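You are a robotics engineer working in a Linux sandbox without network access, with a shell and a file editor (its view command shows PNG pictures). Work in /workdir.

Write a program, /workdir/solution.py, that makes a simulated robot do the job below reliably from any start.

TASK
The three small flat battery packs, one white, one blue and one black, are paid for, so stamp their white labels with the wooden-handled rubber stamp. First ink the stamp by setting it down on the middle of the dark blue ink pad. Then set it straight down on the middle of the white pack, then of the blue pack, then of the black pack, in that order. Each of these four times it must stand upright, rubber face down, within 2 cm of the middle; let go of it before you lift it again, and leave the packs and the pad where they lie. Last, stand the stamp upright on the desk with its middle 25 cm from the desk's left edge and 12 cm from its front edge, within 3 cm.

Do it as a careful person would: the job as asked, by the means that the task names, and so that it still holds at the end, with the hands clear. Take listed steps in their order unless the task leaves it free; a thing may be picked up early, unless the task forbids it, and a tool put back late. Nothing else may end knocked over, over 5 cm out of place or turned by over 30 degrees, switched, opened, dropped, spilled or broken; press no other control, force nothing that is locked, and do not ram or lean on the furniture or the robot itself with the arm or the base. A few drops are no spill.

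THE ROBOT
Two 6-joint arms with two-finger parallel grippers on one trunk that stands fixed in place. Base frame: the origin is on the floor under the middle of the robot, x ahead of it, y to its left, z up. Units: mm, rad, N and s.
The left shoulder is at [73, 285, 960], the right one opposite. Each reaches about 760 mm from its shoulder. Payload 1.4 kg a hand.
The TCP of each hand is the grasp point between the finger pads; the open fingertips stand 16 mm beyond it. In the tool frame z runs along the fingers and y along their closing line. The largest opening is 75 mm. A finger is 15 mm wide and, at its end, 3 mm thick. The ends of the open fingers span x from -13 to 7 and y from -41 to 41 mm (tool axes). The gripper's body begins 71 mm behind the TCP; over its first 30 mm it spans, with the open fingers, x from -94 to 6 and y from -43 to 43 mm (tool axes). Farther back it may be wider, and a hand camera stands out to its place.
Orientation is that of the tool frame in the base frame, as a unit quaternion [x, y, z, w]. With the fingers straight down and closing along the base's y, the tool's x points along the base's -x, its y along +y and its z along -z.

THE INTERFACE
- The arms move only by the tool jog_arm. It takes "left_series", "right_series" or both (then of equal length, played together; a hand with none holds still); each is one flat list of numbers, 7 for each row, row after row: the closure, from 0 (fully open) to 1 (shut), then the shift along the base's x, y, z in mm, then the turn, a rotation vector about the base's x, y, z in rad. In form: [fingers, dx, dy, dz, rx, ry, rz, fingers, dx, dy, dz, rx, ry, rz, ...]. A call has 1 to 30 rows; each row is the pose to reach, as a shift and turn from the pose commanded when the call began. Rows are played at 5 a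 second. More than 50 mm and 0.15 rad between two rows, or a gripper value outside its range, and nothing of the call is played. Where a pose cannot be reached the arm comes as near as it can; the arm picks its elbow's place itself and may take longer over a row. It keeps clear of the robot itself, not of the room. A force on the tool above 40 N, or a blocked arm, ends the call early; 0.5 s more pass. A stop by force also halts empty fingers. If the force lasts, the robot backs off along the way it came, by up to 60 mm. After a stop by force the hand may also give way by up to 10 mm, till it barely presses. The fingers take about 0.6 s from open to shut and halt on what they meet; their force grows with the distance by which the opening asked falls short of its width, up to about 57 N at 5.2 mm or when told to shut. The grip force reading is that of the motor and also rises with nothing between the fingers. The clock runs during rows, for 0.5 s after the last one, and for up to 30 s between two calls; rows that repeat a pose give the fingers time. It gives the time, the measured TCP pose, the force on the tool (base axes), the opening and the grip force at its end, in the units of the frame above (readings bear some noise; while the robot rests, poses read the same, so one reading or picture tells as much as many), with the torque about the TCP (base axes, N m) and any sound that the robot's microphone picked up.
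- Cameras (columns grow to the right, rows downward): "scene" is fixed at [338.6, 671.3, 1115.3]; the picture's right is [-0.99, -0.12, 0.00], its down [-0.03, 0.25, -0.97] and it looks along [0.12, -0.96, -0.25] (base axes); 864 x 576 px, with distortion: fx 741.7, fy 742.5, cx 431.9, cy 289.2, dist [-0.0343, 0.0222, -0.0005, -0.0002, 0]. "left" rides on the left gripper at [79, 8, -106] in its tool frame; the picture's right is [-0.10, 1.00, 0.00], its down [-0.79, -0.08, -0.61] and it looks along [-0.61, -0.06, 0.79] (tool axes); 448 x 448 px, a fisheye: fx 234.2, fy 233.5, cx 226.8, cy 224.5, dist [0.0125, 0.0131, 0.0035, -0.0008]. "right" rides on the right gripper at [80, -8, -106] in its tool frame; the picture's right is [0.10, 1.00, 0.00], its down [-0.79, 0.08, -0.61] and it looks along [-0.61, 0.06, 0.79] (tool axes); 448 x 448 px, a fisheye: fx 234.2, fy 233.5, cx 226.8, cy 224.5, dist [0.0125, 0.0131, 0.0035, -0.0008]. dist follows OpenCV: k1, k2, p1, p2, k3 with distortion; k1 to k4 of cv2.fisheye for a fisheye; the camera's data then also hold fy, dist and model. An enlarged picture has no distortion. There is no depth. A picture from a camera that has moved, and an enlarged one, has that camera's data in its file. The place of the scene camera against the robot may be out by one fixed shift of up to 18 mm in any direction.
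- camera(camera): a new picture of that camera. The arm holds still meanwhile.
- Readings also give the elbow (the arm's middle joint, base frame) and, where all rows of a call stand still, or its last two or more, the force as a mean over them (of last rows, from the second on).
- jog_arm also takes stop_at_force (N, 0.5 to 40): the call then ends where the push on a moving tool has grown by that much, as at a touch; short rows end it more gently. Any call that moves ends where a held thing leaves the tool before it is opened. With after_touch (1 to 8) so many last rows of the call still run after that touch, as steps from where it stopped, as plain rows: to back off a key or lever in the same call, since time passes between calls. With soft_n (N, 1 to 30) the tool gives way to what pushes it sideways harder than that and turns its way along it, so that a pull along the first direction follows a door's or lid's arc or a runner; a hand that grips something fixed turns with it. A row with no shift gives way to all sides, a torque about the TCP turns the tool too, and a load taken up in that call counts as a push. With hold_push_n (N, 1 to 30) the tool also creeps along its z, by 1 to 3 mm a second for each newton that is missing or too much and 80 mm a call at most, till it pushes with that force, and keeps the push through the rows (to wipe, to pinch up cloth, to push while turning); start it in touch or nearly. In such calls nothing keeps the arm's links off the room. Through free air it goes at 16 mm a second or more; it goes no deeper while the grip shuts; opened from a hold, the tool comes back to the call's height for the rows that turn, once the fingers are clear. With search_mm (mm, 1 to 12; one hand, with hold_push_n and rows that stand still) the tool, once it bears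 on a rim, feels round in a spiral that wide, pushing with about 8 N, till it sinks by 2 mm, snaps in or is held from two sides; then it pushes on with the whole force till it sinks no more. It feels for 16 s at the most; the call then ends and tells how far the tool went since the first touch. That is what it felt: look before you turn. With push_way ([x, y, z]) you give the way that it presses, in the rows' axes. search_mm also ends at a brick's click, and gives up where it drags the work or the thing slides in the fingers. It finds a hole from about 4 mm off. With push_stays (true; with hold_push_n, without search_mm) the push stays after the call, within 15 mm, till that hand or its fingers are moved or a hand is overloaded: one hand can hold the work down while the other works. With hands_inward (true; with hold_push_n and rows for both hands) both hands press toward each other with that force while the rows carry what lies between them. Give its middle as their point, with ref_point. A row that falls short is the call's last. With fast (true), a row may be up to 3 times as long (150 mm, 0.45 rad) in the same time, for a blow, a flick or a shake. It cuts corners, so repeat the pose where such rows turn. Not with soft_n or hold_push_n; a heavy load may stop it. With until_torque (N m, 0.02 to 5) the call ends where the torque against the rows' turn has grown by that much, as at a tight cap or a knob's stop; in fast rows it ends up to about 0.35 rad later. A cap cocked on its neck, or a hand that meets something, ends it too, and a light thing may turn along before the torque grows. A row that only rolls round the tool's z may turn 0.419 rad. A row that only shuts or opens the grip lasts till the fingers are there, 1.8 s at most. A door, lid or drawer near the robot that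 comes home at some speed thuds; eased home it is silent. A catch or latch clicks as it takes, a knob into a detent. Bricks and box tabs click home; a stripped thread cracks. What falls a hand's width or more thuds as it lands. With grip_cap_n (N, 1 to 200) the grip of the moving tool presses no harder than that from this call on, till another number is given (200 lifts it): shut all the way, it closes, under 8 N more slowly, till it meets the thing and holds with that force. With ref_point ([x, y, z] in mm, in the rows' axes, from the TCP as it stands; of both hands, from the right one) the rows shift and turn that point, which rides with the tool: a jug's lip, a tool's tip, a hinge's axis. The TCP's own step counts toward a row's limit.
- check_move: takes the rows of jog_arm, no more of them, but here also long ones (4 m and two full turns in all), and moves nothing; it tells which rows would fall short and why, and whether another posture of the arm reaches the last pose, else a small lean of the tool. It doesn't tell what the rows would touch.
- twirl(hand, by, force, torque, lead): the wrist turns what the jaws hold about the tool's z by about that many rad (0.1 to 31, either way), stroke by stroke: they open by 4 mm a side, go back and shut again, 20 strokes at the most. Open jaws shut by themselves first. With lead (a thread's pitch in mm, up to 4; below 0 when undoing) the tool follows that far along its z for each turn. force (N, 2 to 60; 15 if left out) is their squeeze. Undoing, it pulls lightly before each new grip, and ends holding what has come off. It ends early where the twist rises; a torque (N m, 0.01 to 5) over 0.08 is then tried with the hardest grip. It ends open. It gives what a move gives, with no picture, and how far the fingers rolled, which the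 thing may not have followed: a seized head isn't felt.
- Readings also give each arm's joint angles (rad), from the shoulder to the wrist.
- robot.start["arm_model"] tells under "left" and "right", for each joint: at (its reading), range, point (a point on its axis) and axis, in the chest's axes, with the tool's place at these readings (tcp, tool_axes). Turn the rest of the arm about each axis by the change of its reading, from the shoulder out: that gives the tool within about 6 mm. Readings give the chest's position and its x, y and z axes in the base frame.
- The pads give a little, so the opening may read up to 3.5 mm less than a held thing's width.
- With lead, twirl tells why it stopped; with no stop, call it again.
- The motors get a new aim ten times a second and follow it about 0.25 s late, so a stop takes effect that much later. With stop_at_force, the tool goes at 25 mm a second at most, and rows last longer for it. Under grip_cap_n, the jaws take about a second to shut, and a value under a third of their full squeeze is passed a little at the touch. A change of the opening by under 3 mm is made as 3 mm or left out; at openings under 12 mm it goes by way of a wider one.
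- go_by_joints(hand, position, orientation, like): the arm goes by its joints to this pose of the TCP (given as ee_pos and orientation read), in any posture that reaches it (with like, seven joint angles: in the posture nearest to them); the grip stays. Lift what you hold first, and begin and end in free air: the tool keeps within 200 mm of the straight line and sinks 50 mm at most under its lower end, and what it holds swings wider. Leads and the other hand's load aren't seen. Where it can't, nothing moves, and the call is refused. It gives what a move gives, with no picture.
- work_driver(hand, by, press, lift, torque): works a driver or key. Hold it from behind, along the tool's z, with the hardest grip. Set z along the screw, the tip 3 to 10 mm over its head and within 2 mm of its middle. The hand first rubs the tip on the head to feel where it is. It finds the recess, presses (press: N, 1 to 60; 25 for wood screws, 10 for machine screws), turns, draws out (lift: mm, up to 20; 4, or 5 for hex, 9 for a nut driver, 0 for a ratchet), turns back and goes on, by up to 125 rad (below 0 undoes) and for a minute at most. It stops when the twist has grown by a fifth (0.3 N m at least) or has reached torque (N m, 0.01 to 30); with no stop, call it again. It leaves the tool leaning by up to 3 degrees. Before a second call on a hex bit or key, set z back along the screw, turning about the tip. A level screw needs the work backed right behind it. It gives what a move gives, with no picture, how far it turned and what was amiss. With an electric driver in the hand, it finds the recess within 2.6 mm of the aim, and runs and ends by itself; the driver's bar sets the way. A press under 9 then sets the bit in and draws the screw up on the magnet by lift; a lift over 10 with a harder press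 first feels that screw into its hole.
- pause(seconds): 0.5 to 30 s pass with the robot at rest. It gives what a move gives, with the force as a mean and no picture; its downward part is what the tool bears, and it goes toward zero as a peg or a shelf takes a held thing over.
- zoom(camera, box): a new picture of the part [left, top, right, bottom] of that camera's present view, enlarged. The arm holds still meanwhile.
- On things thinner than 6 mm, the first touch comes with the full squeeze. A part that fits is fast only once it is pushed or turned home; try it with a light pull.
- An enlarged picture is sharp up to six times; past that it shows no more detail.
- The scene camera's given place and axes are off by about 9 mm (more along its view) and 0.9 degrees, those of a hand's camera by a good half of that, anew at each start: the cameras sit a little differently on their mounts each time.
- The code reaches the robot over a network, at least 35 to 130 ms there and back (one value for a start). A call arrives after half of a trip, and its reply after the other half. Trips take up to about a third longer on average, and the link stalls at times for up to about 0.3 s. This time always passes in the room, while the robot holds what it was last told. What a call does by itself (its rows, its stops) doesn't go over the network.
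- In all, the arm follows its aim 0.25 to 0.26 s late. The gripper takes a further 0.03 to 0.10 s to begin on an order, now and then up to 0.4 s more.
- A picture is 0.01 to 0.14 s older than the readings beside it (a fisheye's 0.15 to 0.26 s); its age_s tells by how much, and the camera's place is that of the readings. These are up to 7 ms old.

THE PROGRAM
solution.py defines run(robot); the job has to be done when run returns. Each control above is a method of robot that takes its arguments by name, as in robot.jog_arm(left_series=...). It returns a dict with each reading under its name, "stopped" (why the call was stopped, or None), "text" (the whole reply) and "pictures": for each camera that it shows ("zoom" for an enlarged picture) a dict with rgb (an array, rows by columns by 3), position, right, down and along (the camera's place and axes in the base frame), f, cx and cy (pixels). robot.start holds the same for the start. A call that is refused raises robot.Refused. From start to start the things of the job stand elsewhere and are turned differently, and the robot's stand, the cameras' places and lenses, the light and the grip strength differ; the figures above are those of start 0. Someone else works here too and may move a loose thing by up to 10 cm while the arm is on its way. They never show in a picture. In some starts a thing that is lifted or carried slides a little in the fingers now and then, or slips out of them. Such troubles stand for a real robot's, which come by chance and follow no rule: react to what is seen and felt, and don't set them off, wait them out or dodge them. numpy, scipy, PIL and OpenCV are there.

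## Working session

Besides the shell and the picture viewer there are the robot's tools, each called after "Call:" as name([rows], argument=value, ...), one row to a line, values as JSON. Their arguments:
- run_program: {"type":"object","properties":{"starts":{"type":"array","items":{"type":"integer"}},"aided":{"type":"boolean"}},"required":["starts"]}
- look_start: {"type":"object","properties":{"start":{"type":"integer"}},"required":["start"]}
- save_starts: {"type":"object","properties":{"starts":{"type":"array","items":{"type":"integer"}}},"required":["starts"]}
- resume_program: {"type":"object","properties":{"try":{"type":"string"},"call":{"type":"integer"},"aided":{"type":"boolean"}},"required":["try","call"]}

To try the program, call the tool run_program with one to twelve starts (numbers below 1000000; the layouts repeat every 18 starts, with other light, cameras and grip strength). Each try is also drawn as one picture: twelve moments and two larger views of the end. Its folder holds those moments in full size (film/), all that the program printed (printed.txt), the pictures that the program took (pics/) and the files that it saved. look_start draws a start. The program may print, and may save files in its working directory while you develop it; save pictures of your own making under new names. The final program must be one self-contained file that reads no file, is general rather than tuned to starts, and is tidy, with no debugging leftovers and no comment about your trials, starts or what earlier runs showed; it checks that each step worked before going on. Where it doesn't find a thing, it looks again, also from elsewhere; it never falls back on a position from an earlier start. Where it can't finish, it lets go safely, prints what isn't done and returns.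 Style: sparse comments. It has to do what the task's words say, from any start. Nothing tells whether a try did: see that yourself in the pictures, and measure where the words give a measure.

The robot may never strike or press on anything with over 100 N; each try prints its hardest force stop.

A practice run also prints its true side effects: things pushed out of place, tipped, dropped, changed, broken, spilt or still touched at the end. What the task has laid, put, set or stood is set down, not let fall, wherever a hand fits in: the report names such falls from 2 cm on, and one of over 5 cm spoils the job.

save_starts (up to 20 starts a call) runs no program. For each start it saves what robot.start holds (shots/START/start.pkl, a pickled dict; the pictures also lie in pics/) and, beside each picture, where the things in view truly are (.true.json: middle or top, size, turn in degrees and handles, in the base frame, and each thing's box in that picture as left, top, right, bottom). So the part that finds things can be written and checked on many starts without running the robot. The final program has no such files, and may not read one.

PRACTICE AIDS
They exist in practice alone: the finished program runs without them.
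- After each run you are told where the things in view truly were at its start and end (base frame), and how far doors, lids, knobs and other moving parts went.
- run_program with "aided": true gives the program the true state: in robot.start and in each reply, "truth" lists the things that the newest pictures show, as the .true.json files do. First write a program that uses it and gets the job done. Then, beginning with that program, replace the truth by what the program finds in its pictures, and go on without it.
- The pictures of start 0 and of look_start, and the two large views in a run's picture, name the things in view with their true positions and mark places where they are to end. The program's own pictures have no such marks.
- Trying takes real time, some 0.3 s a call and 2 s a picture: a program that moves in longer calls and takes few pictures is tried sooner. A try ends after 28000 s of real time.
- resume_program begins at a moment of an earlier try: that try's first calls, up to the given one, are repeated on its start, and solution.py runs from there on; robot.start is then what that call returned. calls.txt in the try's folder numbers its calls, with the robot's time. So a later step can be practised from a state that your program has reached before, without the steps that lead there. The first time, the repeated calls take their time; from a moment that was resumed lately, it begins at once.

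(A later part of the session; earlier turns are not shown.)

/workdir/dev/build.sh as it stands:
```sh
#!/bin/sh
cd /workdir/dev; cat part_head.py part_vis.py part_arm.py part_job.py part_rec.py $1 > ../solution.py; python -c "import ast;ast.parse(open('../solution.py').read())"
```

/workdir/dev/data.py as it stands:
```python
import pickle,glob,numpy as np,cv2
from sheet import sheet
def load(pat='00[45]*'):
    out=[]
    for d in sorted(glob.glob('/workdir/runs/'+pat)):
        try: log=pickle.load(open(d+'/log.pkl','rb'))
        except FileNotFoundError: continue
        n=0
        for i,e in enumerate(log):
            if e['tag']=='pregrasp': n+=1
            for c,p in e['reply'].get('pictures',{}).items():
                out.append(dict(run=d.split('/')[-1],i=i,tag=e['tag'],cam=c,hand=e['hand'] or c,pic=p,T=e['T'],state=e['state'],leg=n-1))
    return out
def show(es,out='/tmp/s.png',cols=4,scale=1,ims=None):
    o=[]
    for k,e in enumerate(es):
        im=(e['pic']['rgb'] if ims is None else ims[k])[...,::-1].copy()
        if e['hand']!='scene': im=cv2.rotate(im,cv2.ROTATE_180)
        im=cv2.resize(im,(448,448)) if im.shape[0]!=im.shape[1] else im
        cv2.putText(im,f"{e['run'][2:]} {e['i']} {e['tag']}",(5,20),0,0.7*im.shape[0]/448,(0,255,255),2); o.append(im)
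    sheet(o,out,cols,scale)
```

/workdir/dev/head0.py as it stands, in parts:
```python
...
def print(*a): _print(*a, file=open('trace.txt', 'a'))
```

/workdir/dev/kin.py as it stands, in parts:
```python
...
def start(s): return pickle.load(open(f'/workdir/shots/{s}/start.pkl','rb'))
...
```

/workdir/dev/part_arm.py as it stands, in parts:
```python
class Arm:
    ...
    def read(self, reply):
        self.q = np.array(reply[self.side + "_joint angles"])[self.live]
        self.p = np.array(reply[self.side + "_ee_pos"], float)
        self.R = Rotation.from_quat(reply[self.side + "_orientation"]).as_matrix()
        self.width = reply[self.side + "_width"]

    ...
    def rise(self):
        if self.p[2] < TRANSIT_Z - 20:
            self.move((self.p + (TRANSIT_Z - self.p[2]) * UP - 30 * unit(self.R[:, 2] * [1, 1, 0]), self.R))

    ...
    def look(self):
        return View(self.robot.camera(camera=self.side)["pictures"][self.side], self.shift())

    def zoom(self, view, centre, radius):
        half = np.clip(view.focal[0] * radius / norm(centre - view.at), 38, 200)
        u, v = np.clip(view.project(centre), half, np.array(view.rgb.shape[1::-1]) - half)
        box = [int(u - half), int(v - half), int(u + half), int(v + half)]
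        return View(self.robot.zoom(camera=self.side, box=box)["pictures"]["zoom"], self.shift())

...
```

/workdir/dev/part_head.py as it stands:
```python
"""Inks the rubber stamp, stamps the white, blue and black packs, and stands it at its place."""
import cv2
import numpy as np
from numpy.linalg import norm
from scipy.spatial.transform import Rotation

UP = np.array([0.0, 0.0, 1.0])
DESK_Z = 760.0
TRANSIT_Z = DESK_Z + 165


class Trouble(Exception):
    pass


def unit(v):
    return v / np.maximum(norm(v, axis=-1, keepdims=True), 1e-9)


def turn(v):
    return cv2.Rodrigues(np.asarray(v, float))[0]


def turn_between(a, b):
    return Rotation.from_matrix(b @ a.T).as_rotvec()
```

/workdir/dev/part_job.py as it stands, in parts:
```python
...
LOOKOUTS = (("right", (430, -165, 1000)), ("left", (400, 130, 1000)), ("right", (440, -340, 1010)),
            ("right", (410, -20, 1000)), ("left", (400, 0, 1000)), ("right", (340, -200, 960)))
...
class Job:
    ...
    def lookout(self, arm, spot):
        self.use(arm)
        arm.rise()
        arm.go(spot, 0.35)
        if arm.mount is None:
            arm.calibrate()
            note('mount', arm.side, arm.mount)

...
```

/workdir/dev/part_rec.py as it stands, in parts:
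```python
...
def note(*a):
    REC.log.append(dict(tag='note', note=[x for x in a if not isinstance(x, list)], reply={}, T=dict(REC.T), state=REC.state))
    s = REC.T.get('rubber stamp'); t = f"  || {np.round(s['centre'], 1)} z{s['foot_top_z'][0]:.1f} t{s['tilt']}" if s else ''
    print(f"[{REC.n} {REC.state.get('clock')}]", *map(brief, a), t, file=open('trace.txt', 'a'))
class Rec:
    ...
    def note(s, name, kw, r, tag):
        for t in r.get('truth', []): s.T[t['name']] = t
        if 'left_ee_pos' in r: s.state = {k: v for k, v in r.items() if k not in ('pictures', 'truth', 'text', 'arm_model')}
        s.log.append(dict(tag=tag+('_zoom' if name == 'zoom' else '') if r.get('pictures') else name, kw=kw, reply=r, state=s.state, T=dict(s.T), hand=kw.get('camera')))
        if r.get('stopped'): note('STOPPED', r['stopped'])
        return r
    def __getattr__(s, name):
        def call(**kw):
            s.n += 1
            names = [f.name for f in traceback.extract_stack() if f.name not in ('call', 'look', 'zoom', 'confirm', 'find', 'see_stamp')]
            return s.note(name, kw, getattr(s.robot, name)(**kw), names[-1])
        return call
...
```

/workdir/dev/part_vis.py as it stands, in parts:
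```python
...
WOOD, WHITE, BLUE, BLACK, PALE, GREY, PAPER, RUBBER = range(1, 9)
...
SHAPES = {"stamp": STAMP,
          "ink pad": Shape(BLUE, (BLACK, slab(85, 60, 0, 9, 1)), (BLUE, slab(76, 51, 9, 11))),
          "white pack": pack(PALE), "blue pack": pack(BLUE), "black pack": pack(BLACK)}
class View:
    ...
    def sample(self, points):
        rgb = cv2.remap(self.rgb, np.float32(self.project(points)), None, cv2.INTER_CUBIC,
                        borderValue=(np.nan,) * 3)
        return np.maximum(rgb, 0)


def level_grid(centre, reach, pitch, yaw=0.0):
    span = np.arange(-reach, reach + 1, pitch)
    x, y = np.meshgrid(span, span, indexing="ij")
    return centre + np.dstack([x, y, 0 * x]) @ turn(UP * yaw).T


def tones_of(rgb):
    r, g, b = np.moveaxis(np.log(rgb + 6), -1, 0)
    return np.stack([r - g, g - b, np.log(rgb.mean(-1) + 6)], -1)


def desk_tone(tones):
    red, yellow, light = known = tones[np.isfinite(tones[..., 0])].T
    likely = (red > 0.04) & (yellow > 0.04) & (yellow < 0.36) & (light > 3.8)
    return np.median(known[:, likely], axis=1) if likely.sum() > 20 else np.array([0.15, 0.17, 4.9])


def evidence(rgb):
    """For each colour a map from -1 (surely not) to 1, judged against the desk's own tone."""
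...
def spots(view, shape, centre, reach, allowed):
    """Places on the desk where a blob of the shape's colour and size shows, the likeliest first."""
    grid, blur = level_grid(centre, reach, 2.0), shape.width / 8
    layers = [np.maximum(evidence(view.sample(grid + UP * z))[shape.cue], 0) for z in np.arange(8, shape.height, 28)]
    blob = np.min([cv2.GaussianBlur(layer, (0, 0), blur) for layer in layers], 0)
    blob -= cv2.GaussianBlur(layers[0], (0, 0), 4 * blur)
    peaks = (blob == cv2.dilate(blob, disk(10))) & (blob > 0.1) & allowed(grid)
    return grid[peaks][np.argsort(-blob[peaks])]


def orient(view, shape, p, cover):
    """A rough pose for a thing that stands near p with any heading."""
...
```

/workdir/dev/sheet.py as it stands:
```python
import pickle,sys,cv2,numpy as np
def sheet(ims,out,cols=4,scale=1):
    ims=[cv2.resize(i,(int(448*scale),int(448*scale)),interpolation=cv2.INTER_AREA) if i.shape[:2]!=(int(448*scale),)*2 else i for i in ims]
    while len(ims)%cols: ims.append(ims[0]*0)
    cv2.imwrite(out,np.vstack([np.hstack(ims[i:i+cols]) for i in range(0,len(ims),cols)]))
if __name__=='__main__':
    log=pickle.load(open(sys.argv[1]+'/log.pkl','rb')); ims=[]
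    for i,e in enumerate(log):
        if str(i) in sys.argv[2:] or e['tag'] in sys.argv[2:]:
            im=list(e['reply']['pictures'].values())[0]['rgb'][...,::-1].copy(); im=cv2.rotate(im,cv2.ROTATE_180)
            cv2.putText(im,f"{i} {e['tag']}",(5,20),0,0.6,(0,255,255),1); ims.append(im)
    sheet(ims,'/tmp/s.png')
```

```bash
cd /workdir/runs; du -sh 013_start1009 013_start1010; df -h /workdir | tail -1; ls 013_start1009 | head; head -75 013_start1009/trace.txt | sed 's/  */ /g' | cut -c1-170; echo; head -60 013_start1010/trace.txt | sed 's/  */ /g' | cut -c1-170
```

```text
908M	013_start1009
213M	013_start1010
/dev/vda        252G  4.7G   77G   6% /
calls.txt
film
film.png
pics
printed.txt
solution.py
trace.txt
[3 8.4] corner 0.89 [359.9 397.2 760. ] 
[6 17.1] mount right [-4.9 0.8 3. ] 
[8 17.1] confirm stamp [ 504.9 -101.6 753.5] [ 500.8 -105.7 763.9] 0.91 1:0.91 halo:0.00 dark:0.00 seen:1.00 
[9 17.1] confirm ink pad [591.2 -17.4 773.3] [593.3 -15.8 773.2] 0.86 4:0.52 3:1.00 halo:0.00 dark:0.00 seen:1.00 
[10 17.1] confirm white pack [ 434.4 -114. 751.6] [ 440.7 -110.9 731.9] 0.34 5:-0.40 2:0.47 halo:0.02 dark:0.14 seen:1.00 
[11 17.1] confirm white pack [803. 393.2 762.7] [808.2 389.9 761. ] 0.34 5:-0.09 2:0.78 halo:0.02 dark:0.21 seen:0.62 
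[12 17.1] confirm blue pack [ 427. -119.7 762.2] [ 430.1 -117.8 755. ] 0.90 3:0.85 2:0.91 halo:0.00 dark:0.00 seen:1.00 
[13 17.1] confirm black pack [788.7 375.8 766.4] [766.3 356.9 775.7] -0.10 4:0.61 2:0.13 halo:0.06 dark:0.17 seen:0.95 
[14 17.1] confirm black pack [ 427.6 -117.6 758.2] [ 432.3 -116.2 749.6] 0.07 4:-0.98 2:0.93 halo:0.00 dark:0.00 seen:1.00 
[15 17.1] confirm black pack [ 435.8 -274.7 756.9] [ 438. -276.4 750.6] 0.23 4:-0.35 2:0.75 halo:0.00 dark:0.02 seen:1.00 
[18 28.4] mount left [ 2.7 -2.4 4.1] 
[20 28.4] confirm black pack [708.7 260.2 765.5] [690. 253.8 786.2] 0.04 4:0.46 2:0.85 halo:0.08 dark:0.52 seen:1.00 
[21 28.4] confirm black pack [ 404.4 -164.3 754. ] [ 400.2 -151.3 765.8] -0.12 4:-0.66 2:0.51 halo:0.00 dark:0.00 seen:1.00 
[22 28.4] confirm black pack [716. 224.6 764.3] [687.4 225.8 783.9] -0.07 4:0.64 2:0.51 halo:0.18 dark:0.40 seen:1.00 
[26 35.0] confirm black pack [ 443.1 -291.1 756.4] [ 444.7 -289.8 753.9] 0.53 4:0.06 2:0.92 halo:0.00 dark:0.00 seen:1.00 
[29 38.9] confirm stamp [ 500.8 -105.7 763.9] [ 489.8 -105.9 772.6] 0.92 1:0.91 halo:0.00 dark:0.13 seen:1.00 
[29 38.9] take 70 [43.4 3.2 87.8] [-15.4 -3.3 8.5] 
[32 40.9] confirm stamp [ 489.8 -105.9 772.6] [ 486. -108. 773.3] 0.93 1:0.93 halo:0.00 dark:0.06 seen:1.00 
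[32 40.9] take 45 [12.6 -0.1 50.9] [-4.2 -2.3 0.6] 
[35 43.2] confirm stamp [ 486. -108. 773.3] [ 482.9 -110. 771.3] 0.90 1:0.90 halo:0.00 dark:0.05 seen:1.00 
[35 43.2] take 0 [ 3.5 -1.1 -2.6] [-3.2 -2.1 -2. ] 
[38 44.8] confirm stamp [ 482.9 -110. 771.3] [ 483.5 -112. 772.4] 0.89 1:0.88 halo:0.00 dark:0.05 seen:1.00 
[38 44.8] take 0 [-1.9 -1.1 -2. ] [ 0.4 -2.2 1.1] 
[39 46.6] closed 29.10 
[42 50.8] held 0.75 [-0.2 -0.2 0.1] 0.23 29.10 
[43 50.8] confirm ink pad [593.3 -15.8 773.2] [573.5 -15.6 771. ] 0.85 4:0.53 3:0.99 halo:0.00 dark:0.00 seen:1.00 
[43 50.8] way [-21.2 -2. -24.6] -1.45 
[45 53.0] held 0.74 [-0.4 -0.2 -0.1] 0.23 29.10 
[46 53.0] confirm ink pad [573.5 -15.6 771. ] [573.3 -16.2 773.9] 0.84 4:0.56 3:0.99 halo:0.00 dark:0.00 seen:0.86 
[46 53.0] way [ 3. 1.8 -18.4] 1.43 
[47 55.2] low [0.8 0.4 7.4] 
[48 56.6] touch [ 0. -0. -0.2] 
[50 60.0] pressed 1.90 [1.5 0.1 0.2] 
[54 63.0] confirm stamp [572.4 -18.5 784.9] [575.5 -17.1 787.4] 0.88 1:0.88 halo:0.00 dark:0.31 seen:1.00 
[54 63.0] after ink pad [ 2.2 -0.9 13.5] 
[57 65.4] confirm stamp [575.5 -17.1 787.4] [570.3 -18.9 786.5] 0.83 1:0.83 halo:0.00 dark:0.28 seen:1.00 
[57 65.4] take 0 [ 5.8 -0.8 -9.2] [-10.4 -6.7 -1.3] 
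[60 67.0] confirm stamp [570.3 -18.9 786.5] [572.4 -20.8 789. ] 0.79 1:0.79 halo:0.00 dark:0.27 seen:1.00 
[60 67.0] take 0 [-4.3 -1.7 -0.9] [ 1.9 -1.7 2.5] 
[64 69.5] confirm stamp [572.4 -20.8 789. ] [571.1 -18.9 788.7] 0.82 1:0.82 halo:0.00 dark:0.28 seen:1.00 
[64 69.5] take 0 [ 1.6 1. -0.3] [-1.4 1.9 -0.3] 
[65 71.3] closed 29.10 
[68 75.3] held 0.68 [-0.1 -2.1 0.2] 0.73 29.10 
[70 78.6] low [ 0.4 -0.3 6.6] 
[71 80.0] touch [-0.9 0.4 -1.1] 
[73 83.4] pressed 0.30 [ 0.3 0.1 -0.3] 
[79 89.2] confirm stamp [418.9 -3.8 777.6] [417.6 -4.2 777. ] 0.83 1:0.83 halo:0.00 dark:0.01 seen:1.00 
[79 89.2] take 0 [ 5.2 -1. -7.3] [-5.8 -6.2 -1. ] 
[84 92.9] confirm stamp [417.6 -4.2 777. ] [419.1 -5.4 777.6] 0.82 1:0.82 halo:0.01 dark:0.02 seen:1.00 
[84 92.9] take 0 [ 0.9 -0.9 0. ] [ 1.5 -1.1 0.6] 
[85 94.7] closed 28.80 
[88 97.3] held 0.69 [ 0.3 -0.2 -0.1] 0.50 28.80 
[90 100.5] low [0.3 1.1 7. ] 
[91 101.9] touch [-0.6 0.2 -1. ] 
[93 105.3] pressed 0.10 [-0.7 0.7 0.2] 
[99 111.0] confirm stamp [417.6 -3.5 777.9] [416.5 -2.5 776.2] 0.83 1:0.83 halo:0.01 dark:0.01 seen:1.00 
[99 111.0] take 0 [ 6.7 -0.5 -5.9] [-5.4 -5.1 -2.1] 
[102 112.7] confirm stamp [416.5 -2.5 776.2] [417.2 -2.8 777.9] 0.80 1:0.80 halo:0.00 dark:0.02 seen:1.00 
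[102 112.7] take 0 [-3. -1.3 -0.3] [ 0.6 -0.1 1.7] 
[103 114.5] closed 29.10 
[106 117.1] held 0.63 [0.2 0.7 0.6] 0.97 29.10 
[108 120.4] low [ 0.5 -0.8 6. ] 
[109 121.6] touch [-0.1 -0.2 -1. ] 
[111 125.0] pressed 0.60 [ 1.4 0.3 -0.5] 
[117 130.8] confirm stamp [419.7 -3.7 777.6] [417.2 -3.6 776.2] 0.83 1:0.83 halo:0.00 dark:0.01 seen:1.00 
[117 130.8] take 0 [ 6.4 0.8 -6.8] [-6.5 -5.3 -1.8] 
[120 132.3] confirm stamp [417.2 -3.6 776.2] [418.3 -3.1 777.8] 0.81 1:0.81 halo:0.00 dark:0.02 seen:1.00 
[120 132.3] take 0 [-0.4 -0.6 -1.7] [0.7 0.2 1.6] 
[121 134.7] closed 28.80 
[124 137.2] held 0.66 [-0.3 0.3 0.5] 1.43 28.80 
[128 142.5] low [-0.3 -0.6 5.7] 
[129 143.9] touch [-0.2 -0.6 -0.9] 
[131 147.3] pressed 1.10 [-0.7 -0.2 -0.8] 
[139 154.9] confirm stamp [417.7 -4.2 777.1] [417.1 -4.5 776.3] 0.83 1:0.83 halo:0.00 dark:0.01 seen:1.00 
[139 154.9] take 0 [ 4.4 -1.5 -5.9] [-4.9 -6.4 -1.3] 

[3 7.6] corner 0.96 [338.2 407.9 760. ] 
[6 16.0] mount right [ 3. 0.7 -0.7] 
[8 16.0] confirm stamp [453.4 78.2 762.9] [458.1 85.3 756.3] 0.90 1:0.94 halo:0.04 dark:0.00 seen:1.00 
[9 16.0] confirm ink pad [566.6 2.4 760.1] [572. 7.2 754.9] 0.90 4:0.64 3:1.00 halo:0.00 dark:0.00 seen:1.00 
[10 16.0] confirm white pack [714.2 322.4 759.2] [708.1 313. 761.7] 0.48 5:-0.13 2:0.87 halo:0.00 dark:0.41 seen:1.00 
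[11 16.0] confirm blue pack [ 459.4 -204.7 751.4] [ 461.6 -205.8 745.9] 0.86 3:0.82 2:0.88 halo:0.00 dark:0.00 seen:1.00 
[12 16.0] confirm black pack [ 382.7 -202.5 760.1] [ 383.9 -202.9 752.7] 0.43 4:-0.14 2:0.85 halo:0.00 dark:0.02 seen:0.99 
[15 23.9] confirm stamp [458.1 85.3 756.3] [465.7 79.4 760.6] 0.94 1:0.93 halo:0.00 dark:0.00 seen:1.00 
[15 23.9] take 70 [ 39.7 -8.2 104.8] [ 6.1 -6.7 4.2] 
[18 25.8] confirm stamp [465.7 79.4 760.6] [467. 75.7 762. ] 0.94 1:0.94 halo:0.00 dark:0.07 seen:1.00 
[18 25.8] take 45 [11.5 -3.9 52.3] [ 1.2 -3.8 1.4] 
[21 28.2] confirm stamp [467. 75.7 762. ] [466.9 74.6 762.5] 0.93 1:0.95 halo:0.02 dark:0.02 seen:1.00 
[21 28.2] take 0 [ 1. -1.1 -1. ] [-0.3 -1.5 0.5] 
[22 30.5] closed 28.90 
[25 34.7] held 0.84 [-0.3 1.6 0.1] 0.68 28.90 
[26 34.7] confirm ink pad [572. 7.2 754.9] [576.9 -8.9 761.2] 0.87 4:0.60 3:0.99 halo:0.00 dark:0.00 seen:0.92 
[26 34.7] way [ 6.3 -15.1 -24.3] -1.25 
[28 36.7] held 0.84 [-0.1 -0.3 0.1] 0.44 28.90 
[29 36.7] confirm ink pad [576.9 -8.9 761.2] [576.3 -8.9 762.6] 0.85 4:0.62 3:0.99 halo:0.00 dark:0.00 seen:0.81 
[29 36.7] way [ 2.1 2.9 -17.5] 0.08 
[31 39.8] low [-0.1 -0.2 6. ] 
[32 41.0] touch [-0.4 -0.4 0. ] 
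[34 44.4] pressed 2.30 [1.6 0.9 0.1] 
[38 47.4] confirm stamp [577.4 -8.5 773.7] [577.5 -7.2 772.7] 0.88 1:0.88 halo:0.00 dark:0.32 seen:1.00 
[38 47.4] after ink pad [ 1.2 1.7 10.2] 
[42 55.5] mount left [-2.2 3.2 -1.5] 
[45 58.3] confirm stamp [577.5 -7.2 772.7] [580.8 -7.8 760. ] 0.88 1:0.89 halo:0.01 dark:0.29 seen:1.00 
[45 58.3] take 70 [ 47.8 -0.3 110.3] [ 3.5 -2.6 -12.7] 
[48 60.3] confirm stamp [580.8 -7.8 760. ] [579.9 -10.4 762.6] 0.83 1:0.84 halo:0.01 dark:0.27 seen:1.00 
[48 60.3] take 45 [16.1 -1.5 49.5] [-1.7 -2.1 2.6] 
[51 62.6] confirm stamp [579.9 -10.4 762.6] [582.4 -15. 765.5] 0.66 1:0.71 halo:0.05 dark:0.27 seen:1.00 
[51 62.6] take 0 [-4.1 -1.7 1.3] [ 1.6 -3.6 2.9] 
[55 65.2] confirm stamp [582.4 -15. 765.5] [580. -12.9 764.7] 0.68 1:0.72 halo:0.04 dark:0.28 seen:1.00 
[55 65.2] take 0 [ 2.1 1. -0.8] [-1.9 1.5 -0.8] 
[56 67.0] closed 28.60 
[59 73.4] held 0.64 [ 0.1 -0.8 1. ] 1.29 28.60 
[60 73.4] confirm white pack [708.1 313. 761.7] [696.9 275.3 766.5] -0.07 5:-0.12 2:0.17 halo:0.11 dark:0.44 seen:1.00 
[61 73.4] confirm white pack [693. 274.5 767.5] [692.5 276.3 767.5] 0.26 5:-0.11 2:0.93 halo:0.14 dark:0.45 seen:1.00 
[62 73.4] confirm white pack [707.5 227.7 760. ] [688.9 243. 771.7] 0.09 5:0.14 2:0.44 halo:0.20 dark:0.28 seen:1.00 
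[63 73.4] confirm white pack [838.7 278. 758.1] [844.3 282.3 758.1] -0.00 5:0.00 2:0.00 halo:0.00 dark:0.02 seen:0.00 
[65 77.5] held 0.65 [-0.3 -0.5 0. ] 0.14 28.60 
[66 77.5] confirm white pack [708.1 313. 761.7] [723.6 304.1 778.3] -0.36 5:0.17 2:-0.53 halo:0.01 dark:0.03 seen:0.33 
[67 77.5] confirm white pack [597. 125.5 765.3] [589.6 133.8 769.2] 0.53 5:0.36 2:0.87 halo:0.04 dark:0.00 seen:1.00 
[67 77.5] way [ 4.3 -177.2 -3.8] 15.50 
[69 82.1] held 0.67 [-0.4 1. 0.2] 0.63 28.60 
[70 82.1] confirm white pack [589.6 133.8 769.2] [568.4 111.2 786.6] 0.37 5:0.24 2:0.83 halo:0.03 dark:0.00 seen:0.59 
[70 82.1] way [-20. -22.1 7.4] 32.89 
[72 84.2] held 0.65 [ 0.4 0.2 -0.1] 0.67 28.60 
[73 84.2] confirm white pack [568.4 111.2 786.6] [588.7 110.4 778.1] -0.02 5:-0.25 2:0.00 halo:0.00 dark:0.00 seen:0.02 
[74 84.2] confirm white pack [640.4 -61. 815.4] [633.3 -48.3 815.8] 0.10 5:0.24 2:0.12 halo:0.02 dark:0.14 seen:1.00 
[75 84.2] confirm white pack [639.6 -53.7 816.4] [631.3 -45.1 822.1] -0.54 5:0.08 2:-0.46 halo:0.03 dark:0.16 seen:1.00 
[76 84.2] confirm white pack [606.5 -11.9 822.7] [569.5 37.9 827.2] -0.51 5:0.27 2:-0.27 halo:0.12 dark:0.21 seen:1.00 
[78 88.5] held 0.67 [ 0. -0.5 -0.4] 0.34 28.60 
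[79 88.5] confirm white pack [568.4 111.2 786.6] [576.6 110.9 771.6] 0.56 5:0.44 2:0.94 halo:0.07 dark:0.00 seen:1.00 
[79 88.5] way [ 34.8 -104.7 -8.7] 17.93 
[81 91.6] held 0.66 [-0.3 0.3 1.1] 0.63 28.60 
[82 91.6] confirm white pack [576.6 110.9 771.6] [577.4 87. 779.1] 0.20 5:0.47 2:0.79 halo:0.06 dark:0.00 seen:0.50 
[83 91.6] confirm white pack [486.7 64.8 797.9] [496.2 52.9 810.3] -0.15 5:-0.13 2:-0.08 halo:0.03 dark:0.12 seen:1.00 
[84 91.6] confirm white pack [545. -54.8 791. ] [540.4 -40.1 794.2] 0.23 5:0.14 2:0.49 halo:0.06 dark:0.07 seen:1.00 
[85 91.6] confirm white pack [597. 65. 769.7] [583. 80. 776.9] 0.22 5:0.49 2:0.86 halo:0.11 dark:0.00 seen:0.49 
```

```bash
cd /workdir/runs; ls 013_start1009/pics | head -30; head -c 900 013_start1009/pics/007_right.json; echo; cd ../dev; cat > t25.py <<'E'
import cv2,glob
from sheet import sheet
ims=[]
for run,ks in (('013_start1009',(7,10,11,15,26)),('013_start1010',(7,10,12,67,70))):
    for k in ks:
        f=glob.glob(f'/workdir/runs/{run}/pics/{k:03d}_*.png')[0]; im=cv2.resize(cv2.rotate(cv2.imread(f),cv2.ROTATE_180),(448,448)); cv2.putText(im,f'{run[-4:]} {k}',(5,20),0,.7,(0,255,255),2); ims.append(im)
sheet(ims,'/tmp/s.png',5,.85)
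E
python t25.py
```

```text
000_left.json
000_left.png
000_right.json
000_right.png
000_scene.json
000_scene.png
004_left.json
004_left.png
008_right.json
008_right.png
009_right.json
009_right.png
010_zoom.json
010_zoom.png
011_zoom.json
011_zoom.png
012_zoom.json
012_zoom.png
014_zoom.json
014_zoom.png
015_zoom.json
015_zoom.png
016_zoom.json
016_zoom.png
017_zoom.json
017_zoom.png
018_zoom.json
018_zoom.png
022_left.json
022_left.png
head: cannot open '013_start1009/pics/007_right.json' for reading: No such file or directory
Traceback (most recent call last):
  File "/workdir/dev/t25.py", line 6, in <module>
    f=glob.glob(f'/workdir/runs/{run}/pics/{k:03d}_*.png')[0]; im=cv2.resize(cv2.rotate(cv2.imread(f),cv2.ROTATE_180),(448,448)); cv2.putText(im,f'{run[-4:]} {k}',(5,20),0,.7,(0,255,255),2); ims.append(im)
      ~~~~~~~~~~~~~~~~~~~~~~~~~~~~~~~~~~~~~~~~~~~~~~~~~~~~^^^
IndexError: list index out of range
```

View /tmp/s.png

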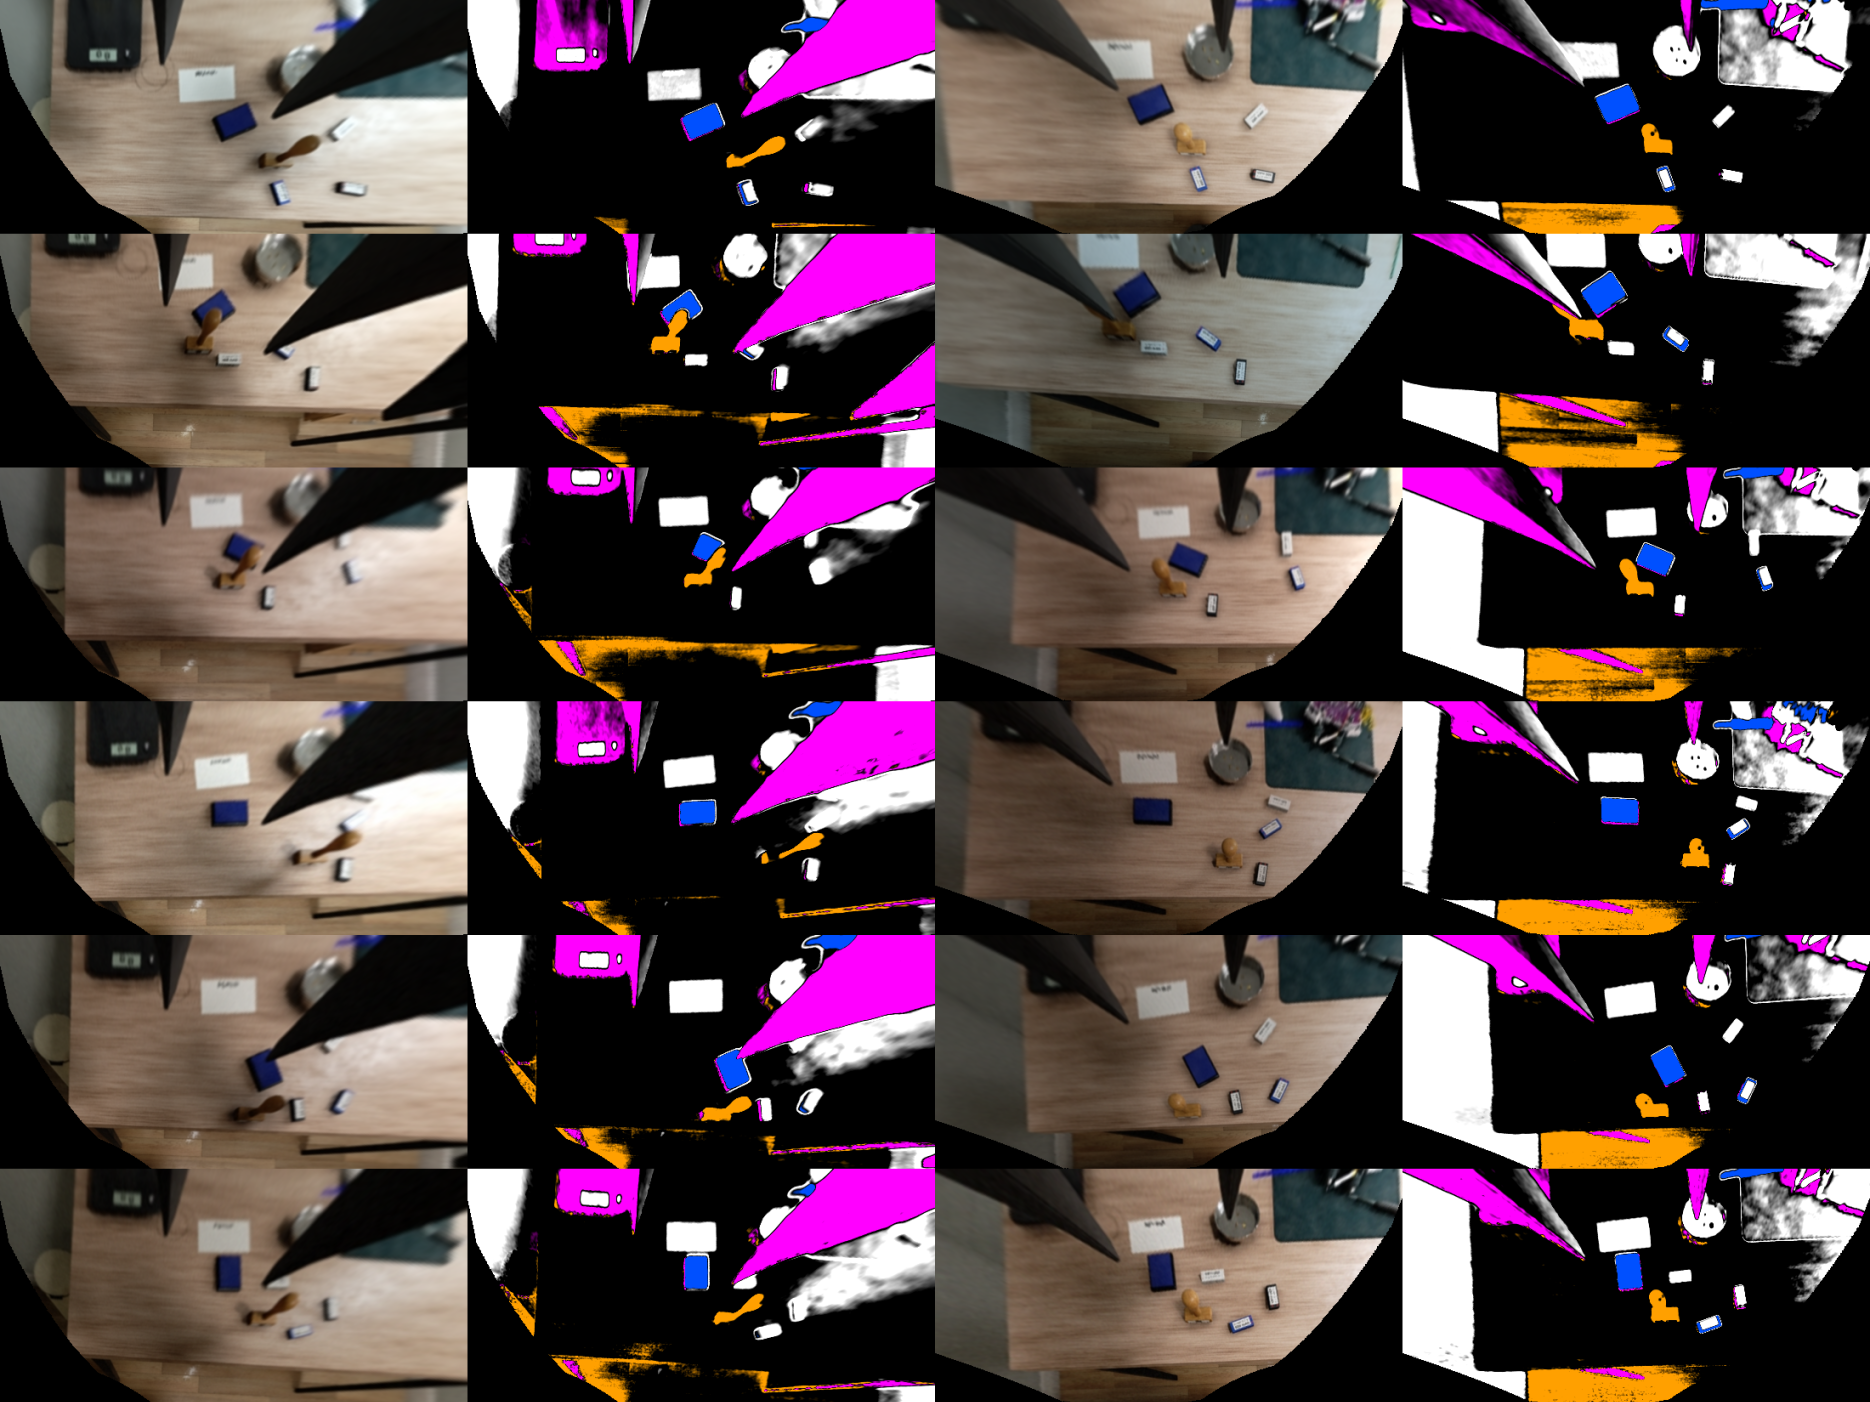

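```bash
cd /workdir/dev; python - <<'E'
s=open('part_rec.py').read()
s=s.replace("            s.n += 1\n","            s.n += 1\n            if s.n > 450: raise SystemError('watchdog')\n")
open('part_rec.py','w').write(s)
E
./build.sh; head -22 ../runs/013_start1009/calls.txt | cut -c1-120; ls ../runs/013_start1010/pics/*.png | head -24 | xargs -n1 basename | tr '\n' ' '; cat ../runs/013_start1009/pics/009_right.json | head -c 700
cat > t25.py <<'E'
import cv2,glob
from sheet import sheet
ims=[]
for run,ks in (('013_start1009',(9,12,14,17,18)),('013_start1010',(9,12,13,14,15))):
    for k in ks:
        f=glob.glob(f'/workdir/runs/{run}/pics/{k:03d}_*.png')
        if not f: ims.append(ims[0]*0); continue
        im=cv2.resize(cv2.rotate(cv2.imread(f[0]),cv2.ROTATE_180),(448,448)); cv2.putText(im,f'{run[-4:]} {k}',(5,20),0,.7,(0,255,255),2); ims.append(im)
sheet(ims,'/tmp/s.png',5,.85)
E
python t25.py
```

```text
1 3.0 s jog_arm
2 8.4 s jog_arm
3 8.5 s camera
4 14.6 s jog_arm
5 17.1 s jog_arm
6 17.2 s camera
7 17.4 s camera
8 18.2 s zoom
9 19.0 s zoom
10 20.1 s zoom
11 20.5 s zoom
12 21.7 s zoom
13 22.6 s zoom
14 22.9 s zoom
15 23.2 s zoom
16 25.9 s jog_arm
17 28.4 s jog_arm
18 28.5 s camera
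19 28.8 s camera
20 29.5 s zoom
21 29.8 s zoom
22 30.1 s zoom
000_left.png 000_right.png 000_scene.png 004_left.png 008_right.png 009_right.png 010_zoom.png 011_zoom.png 012_zoom.png 014_zoom.png 015_zoom.png 017_right.png 018_zoom.png 021_right.png 022_zoom.png 024_right.png 025_zoom.png 030_right.png 031_zoom.png 034_right.png 035_zoom.png 044_right.png 045_zoom.png 051_left.png {"position": [330.8, -209.7, 1071.6], "right": [-0.4257, 0.9044, -0.0315], "down": [0.4637, 0.2479, 0.8506], "along": [0.777, 0.3475, -0.5249], "f": 234.2, "cx": 226.8, "cy": 224.5, "fy": 233.5, "dist": [0.0125, 0.0131, 0.0035, -0.0008], "model": "fisheye", "age_s": 0.207}
```

View /tmp/s.png

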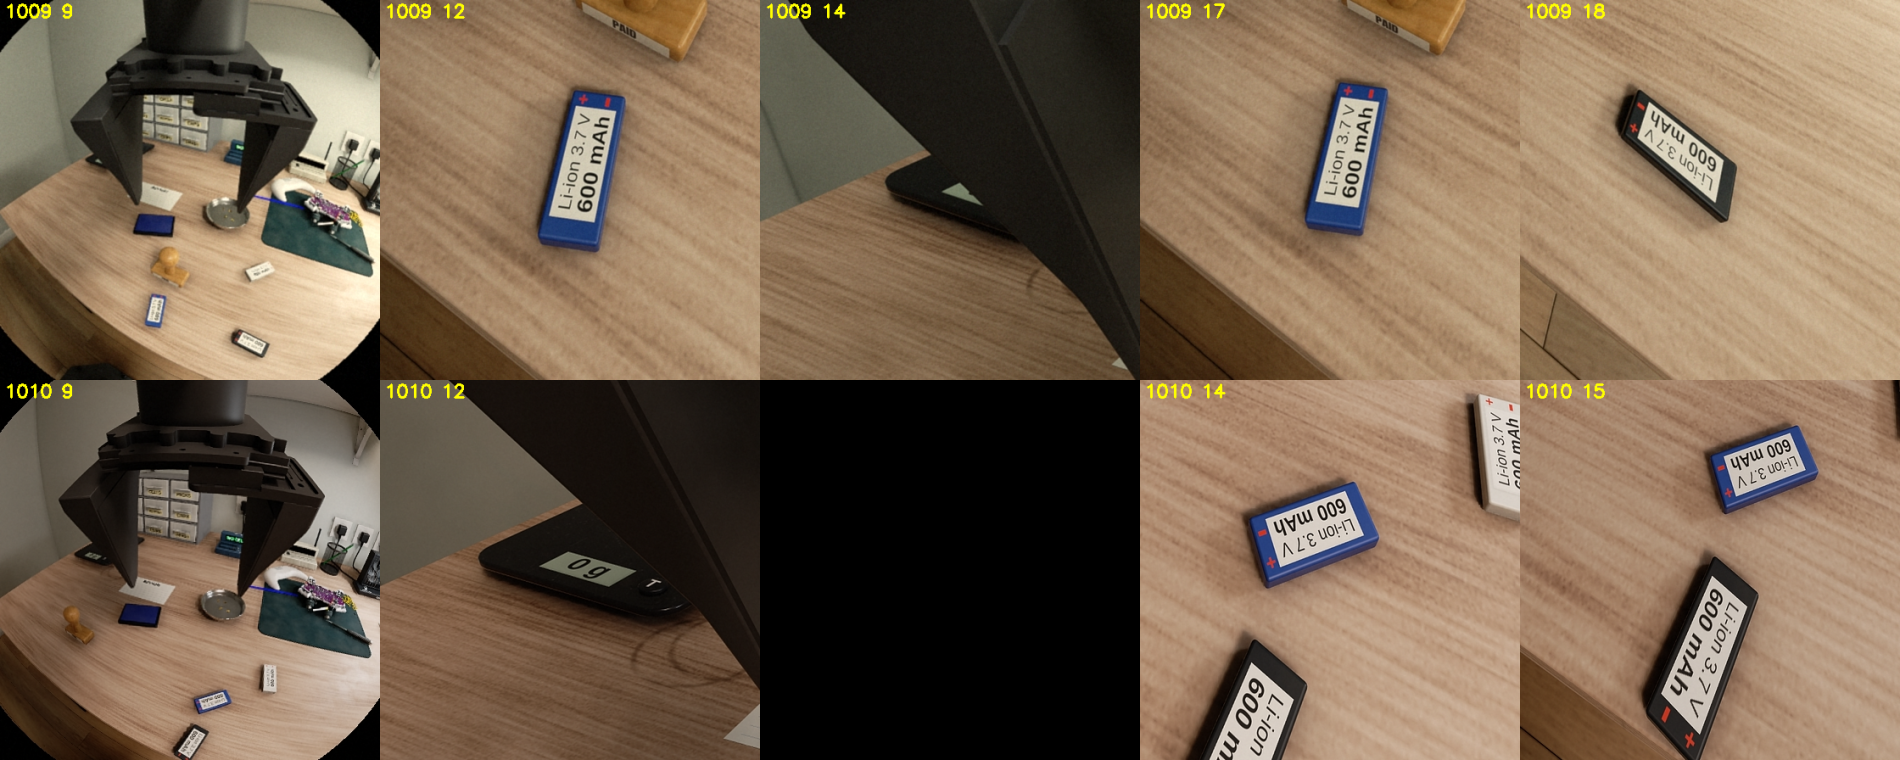

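```bash
cd /workdir/dev; cat >> v2.py <<'E'
import json
def picfile(run,k):
    f=glob.glob(f'/workdir/runs/{run}/pics/{k:03d}_*.png')[0]; c=json.load(open(f[:-3]+'json')); c['rgb']=cv2.imread(f)[...,::-1].copy(); return c
E
cat > t26.py <<'E'
from v2 import *
ims=[]
for run,c,w in (('013_start1009',(360,397),(554,-269)),('013_start1010',(338,408),(523,-292))):
    v=View(picfile(run,9)); g=level_grid(np.array([550,-165,768.]),300,1.5)[::-1,::-1]
    rgb=v.sample(g); m=evidence(rgb); t=tones_of(rgb); print(desk_tone(t))
    ims+=[np.uint8(np.clip(np.nan_to_num(rgb),0,255))[...,::-1]]+[cv2.cvtColor(np.uint8(np.clip(np.nan_to_num(x),0,255)),cv2.COLOR_GRAY2BGR) for x in (m[WHITE]*127+128,128-(t[...,0]+t[...,1]-desk_tone(t)[:2].sum())*400,128+(t[...,2]-desk_tone(t)[2])*120)]
    allowed=lambda p:(p[...,0]>c[0]-15)&(p[...,1]<c[1]+15)&(np.minimum(norm(p[...,:2]-[60,300],axis=-1),norm(p[...,:2]-[60,-300],axis=-1))<770)
    for p in spots(v,SHAPES['white pack'],np.array([c[0]+170,c[1]-520,760.]),520,allowed)[:14]:
        pose,l=orient(v,SHAPES['white pack'],p,()); print('  ',np.round(p),np.round(pose[0]),round(l,2),'*' if norm(p[:2]-w)<40 else '')
sheet(ims,'/tmp/s.png',4,1)
E
python t26.py
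```

```text
[0.17151642 0.24103403 5.0912795 ]
   [ 438. -281.  760.] [ 450. -280.  730.] 0.36 
   [ 572. -245.  760.] [ 586. -256.  753.] 0.47 *
   [ 588. -263.  760.] [ 596. -257.  741.] 0.52 *
   [ 440. -113.  760.] [ 439. -111.  751.] 0.52 
   [806. 397. 760.] [811. 401. 760.] 0.44 
   [352. 287. 760.] [362. 297. 772.] 0.49 
   [372. 349. 760.] [362. 298. 770.] 0.48 
   [ 580. -465.  760.] [ 559. -502.  768.] 0.0 
   [ 778. -131.  760.] [ 784. -191.  744.] -0.91 
   [684.   3. 760.] [654.  -8. 805.] 0.2 
   [ 718. -185.  760.] [ 688. -172.  776.] 0.34 
   [740.  11. 760.] [690.  15. 775.] 0.12 
   [ 686. -163.  760.] [ 669. -130.  797.] 0.43 
   [ 666. -523.  760.] [ 658. -499.  760.] 0.19 
[0.21730614 0.20513678 4.909814  ]
   [ 374. -202.  760.] [ 383. -203.  738.] 0.62 
   [ 538. -282.  760.] [ 540. -289.  738.] 0.57 *
   [ 514. -286.  760.] [ 537. -288.  743.] 0.53 *
   [ 458. -210.  760.] [ 469. -206.  734.] 0.41 
   [706. 336. 760.] [710. 319. 760.] 0.7 
   [708. 294. 760.] [697. 303. 769.] 0.68 
   [ 812. -268.  760.] [ 849. -271.  784.] -0.1 
   [616.  88. 760.] [625.  34. 775.] 0.09 
   [ 822. -346.  760.] [ 802. -358.  773.] 0.38 
   [676.  -8. 760.] [644.   6. 771.] 0.01 
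   [626. -14. 760.] [615. -10. 800.] 0.11 
   [ 718. -130.  760.] [ 692. -115.  749.] 0.46 
   [ 660. -184.  760.] [ 638. -157.  786.] -0.02 
   [698. 122. 760.] [727. 155. 737.] -0.6 
```

View /tmp/s.png

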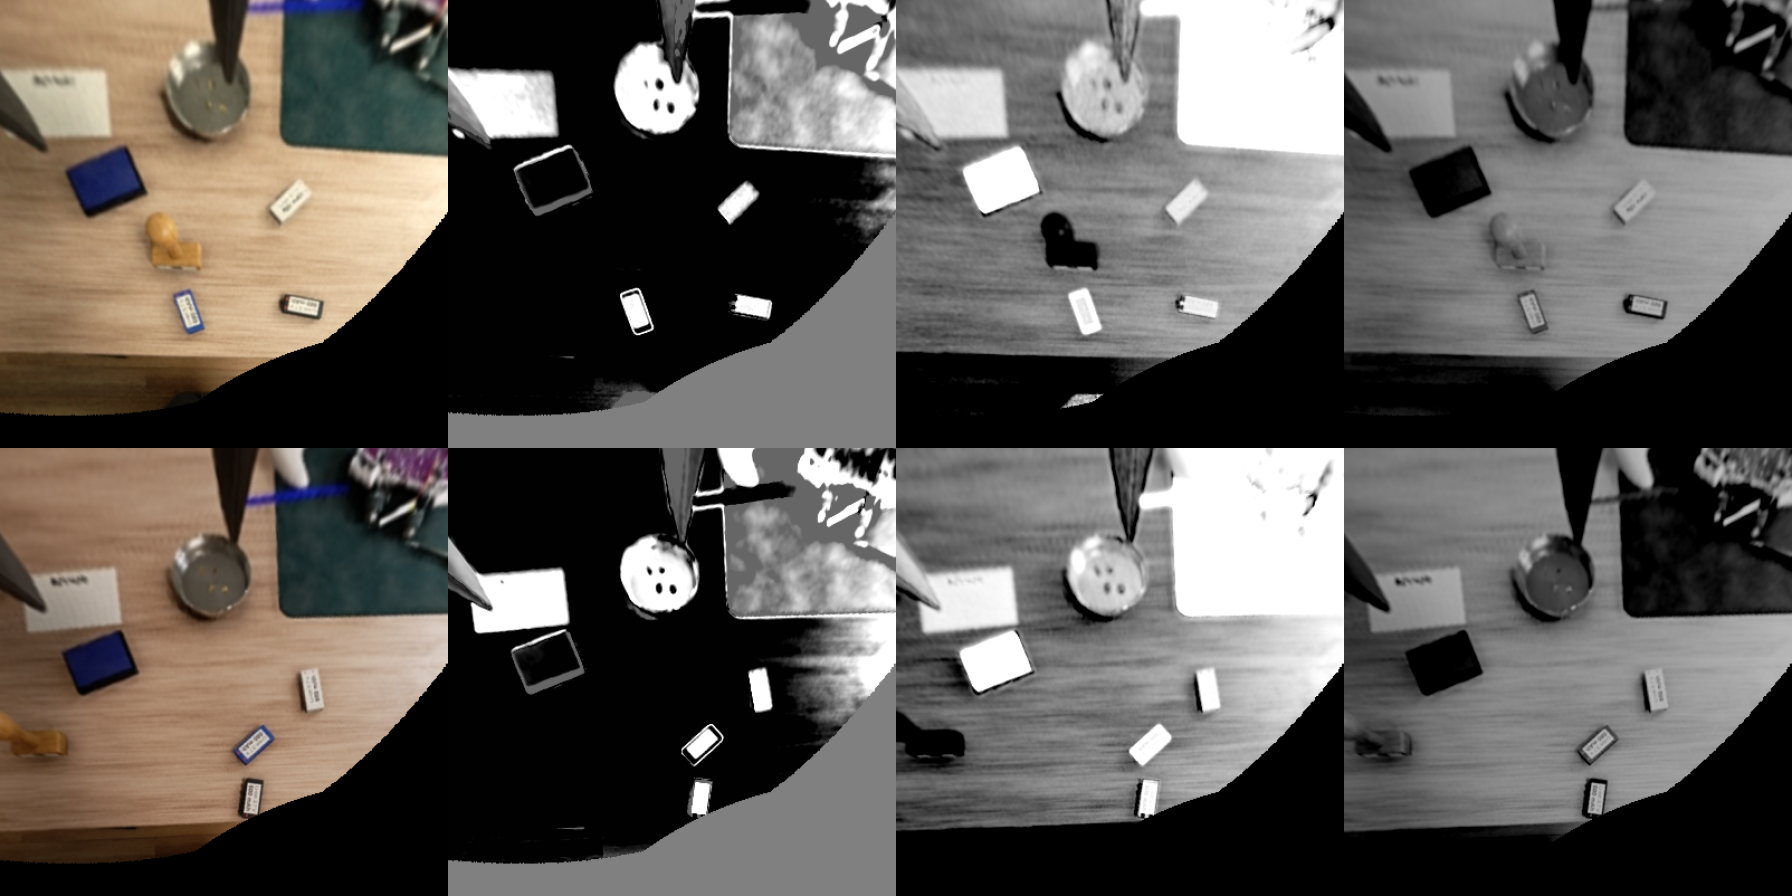

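```bash
cd /workdir/dev; sed -i 's/cv2.dilate(blob, disk(10))/cv2.dilate(blob, disk(17))/' part_vis.py
cat > tail2.py <<'E'

def plain_run(robot):
    job = Job(robot); d = robot.T['repair desk']['centre']; job.corner = np.array([d[0]-390, d[1]+800, 760.])
    for arm in job.arms.values(): arm.rise()
    k = int(robot.start['left_ee_pos'][0]*10) % 3
    for side, spot in (LOOKOUTS[0], LOOKOUTS[[1, 2, 3][k]]):
        job.lookout(job.arms[side], spot); view = job.arm.look()
        for name, count in (('stamp', 2), ('ink pad', 2), ('white pack', 9)):
            shape = SHAPES[name]
            for p in spots(view, shape, job.corner+[170, -520, 0], 520, job.workspace)[:count]:
                job.arm.zoom(view, p+UP*shape.height/2, shape.radius+40); note('cand', name, p, job.arm.mount)
E
./build.sh tail2.py
```

```text
(no output)
```

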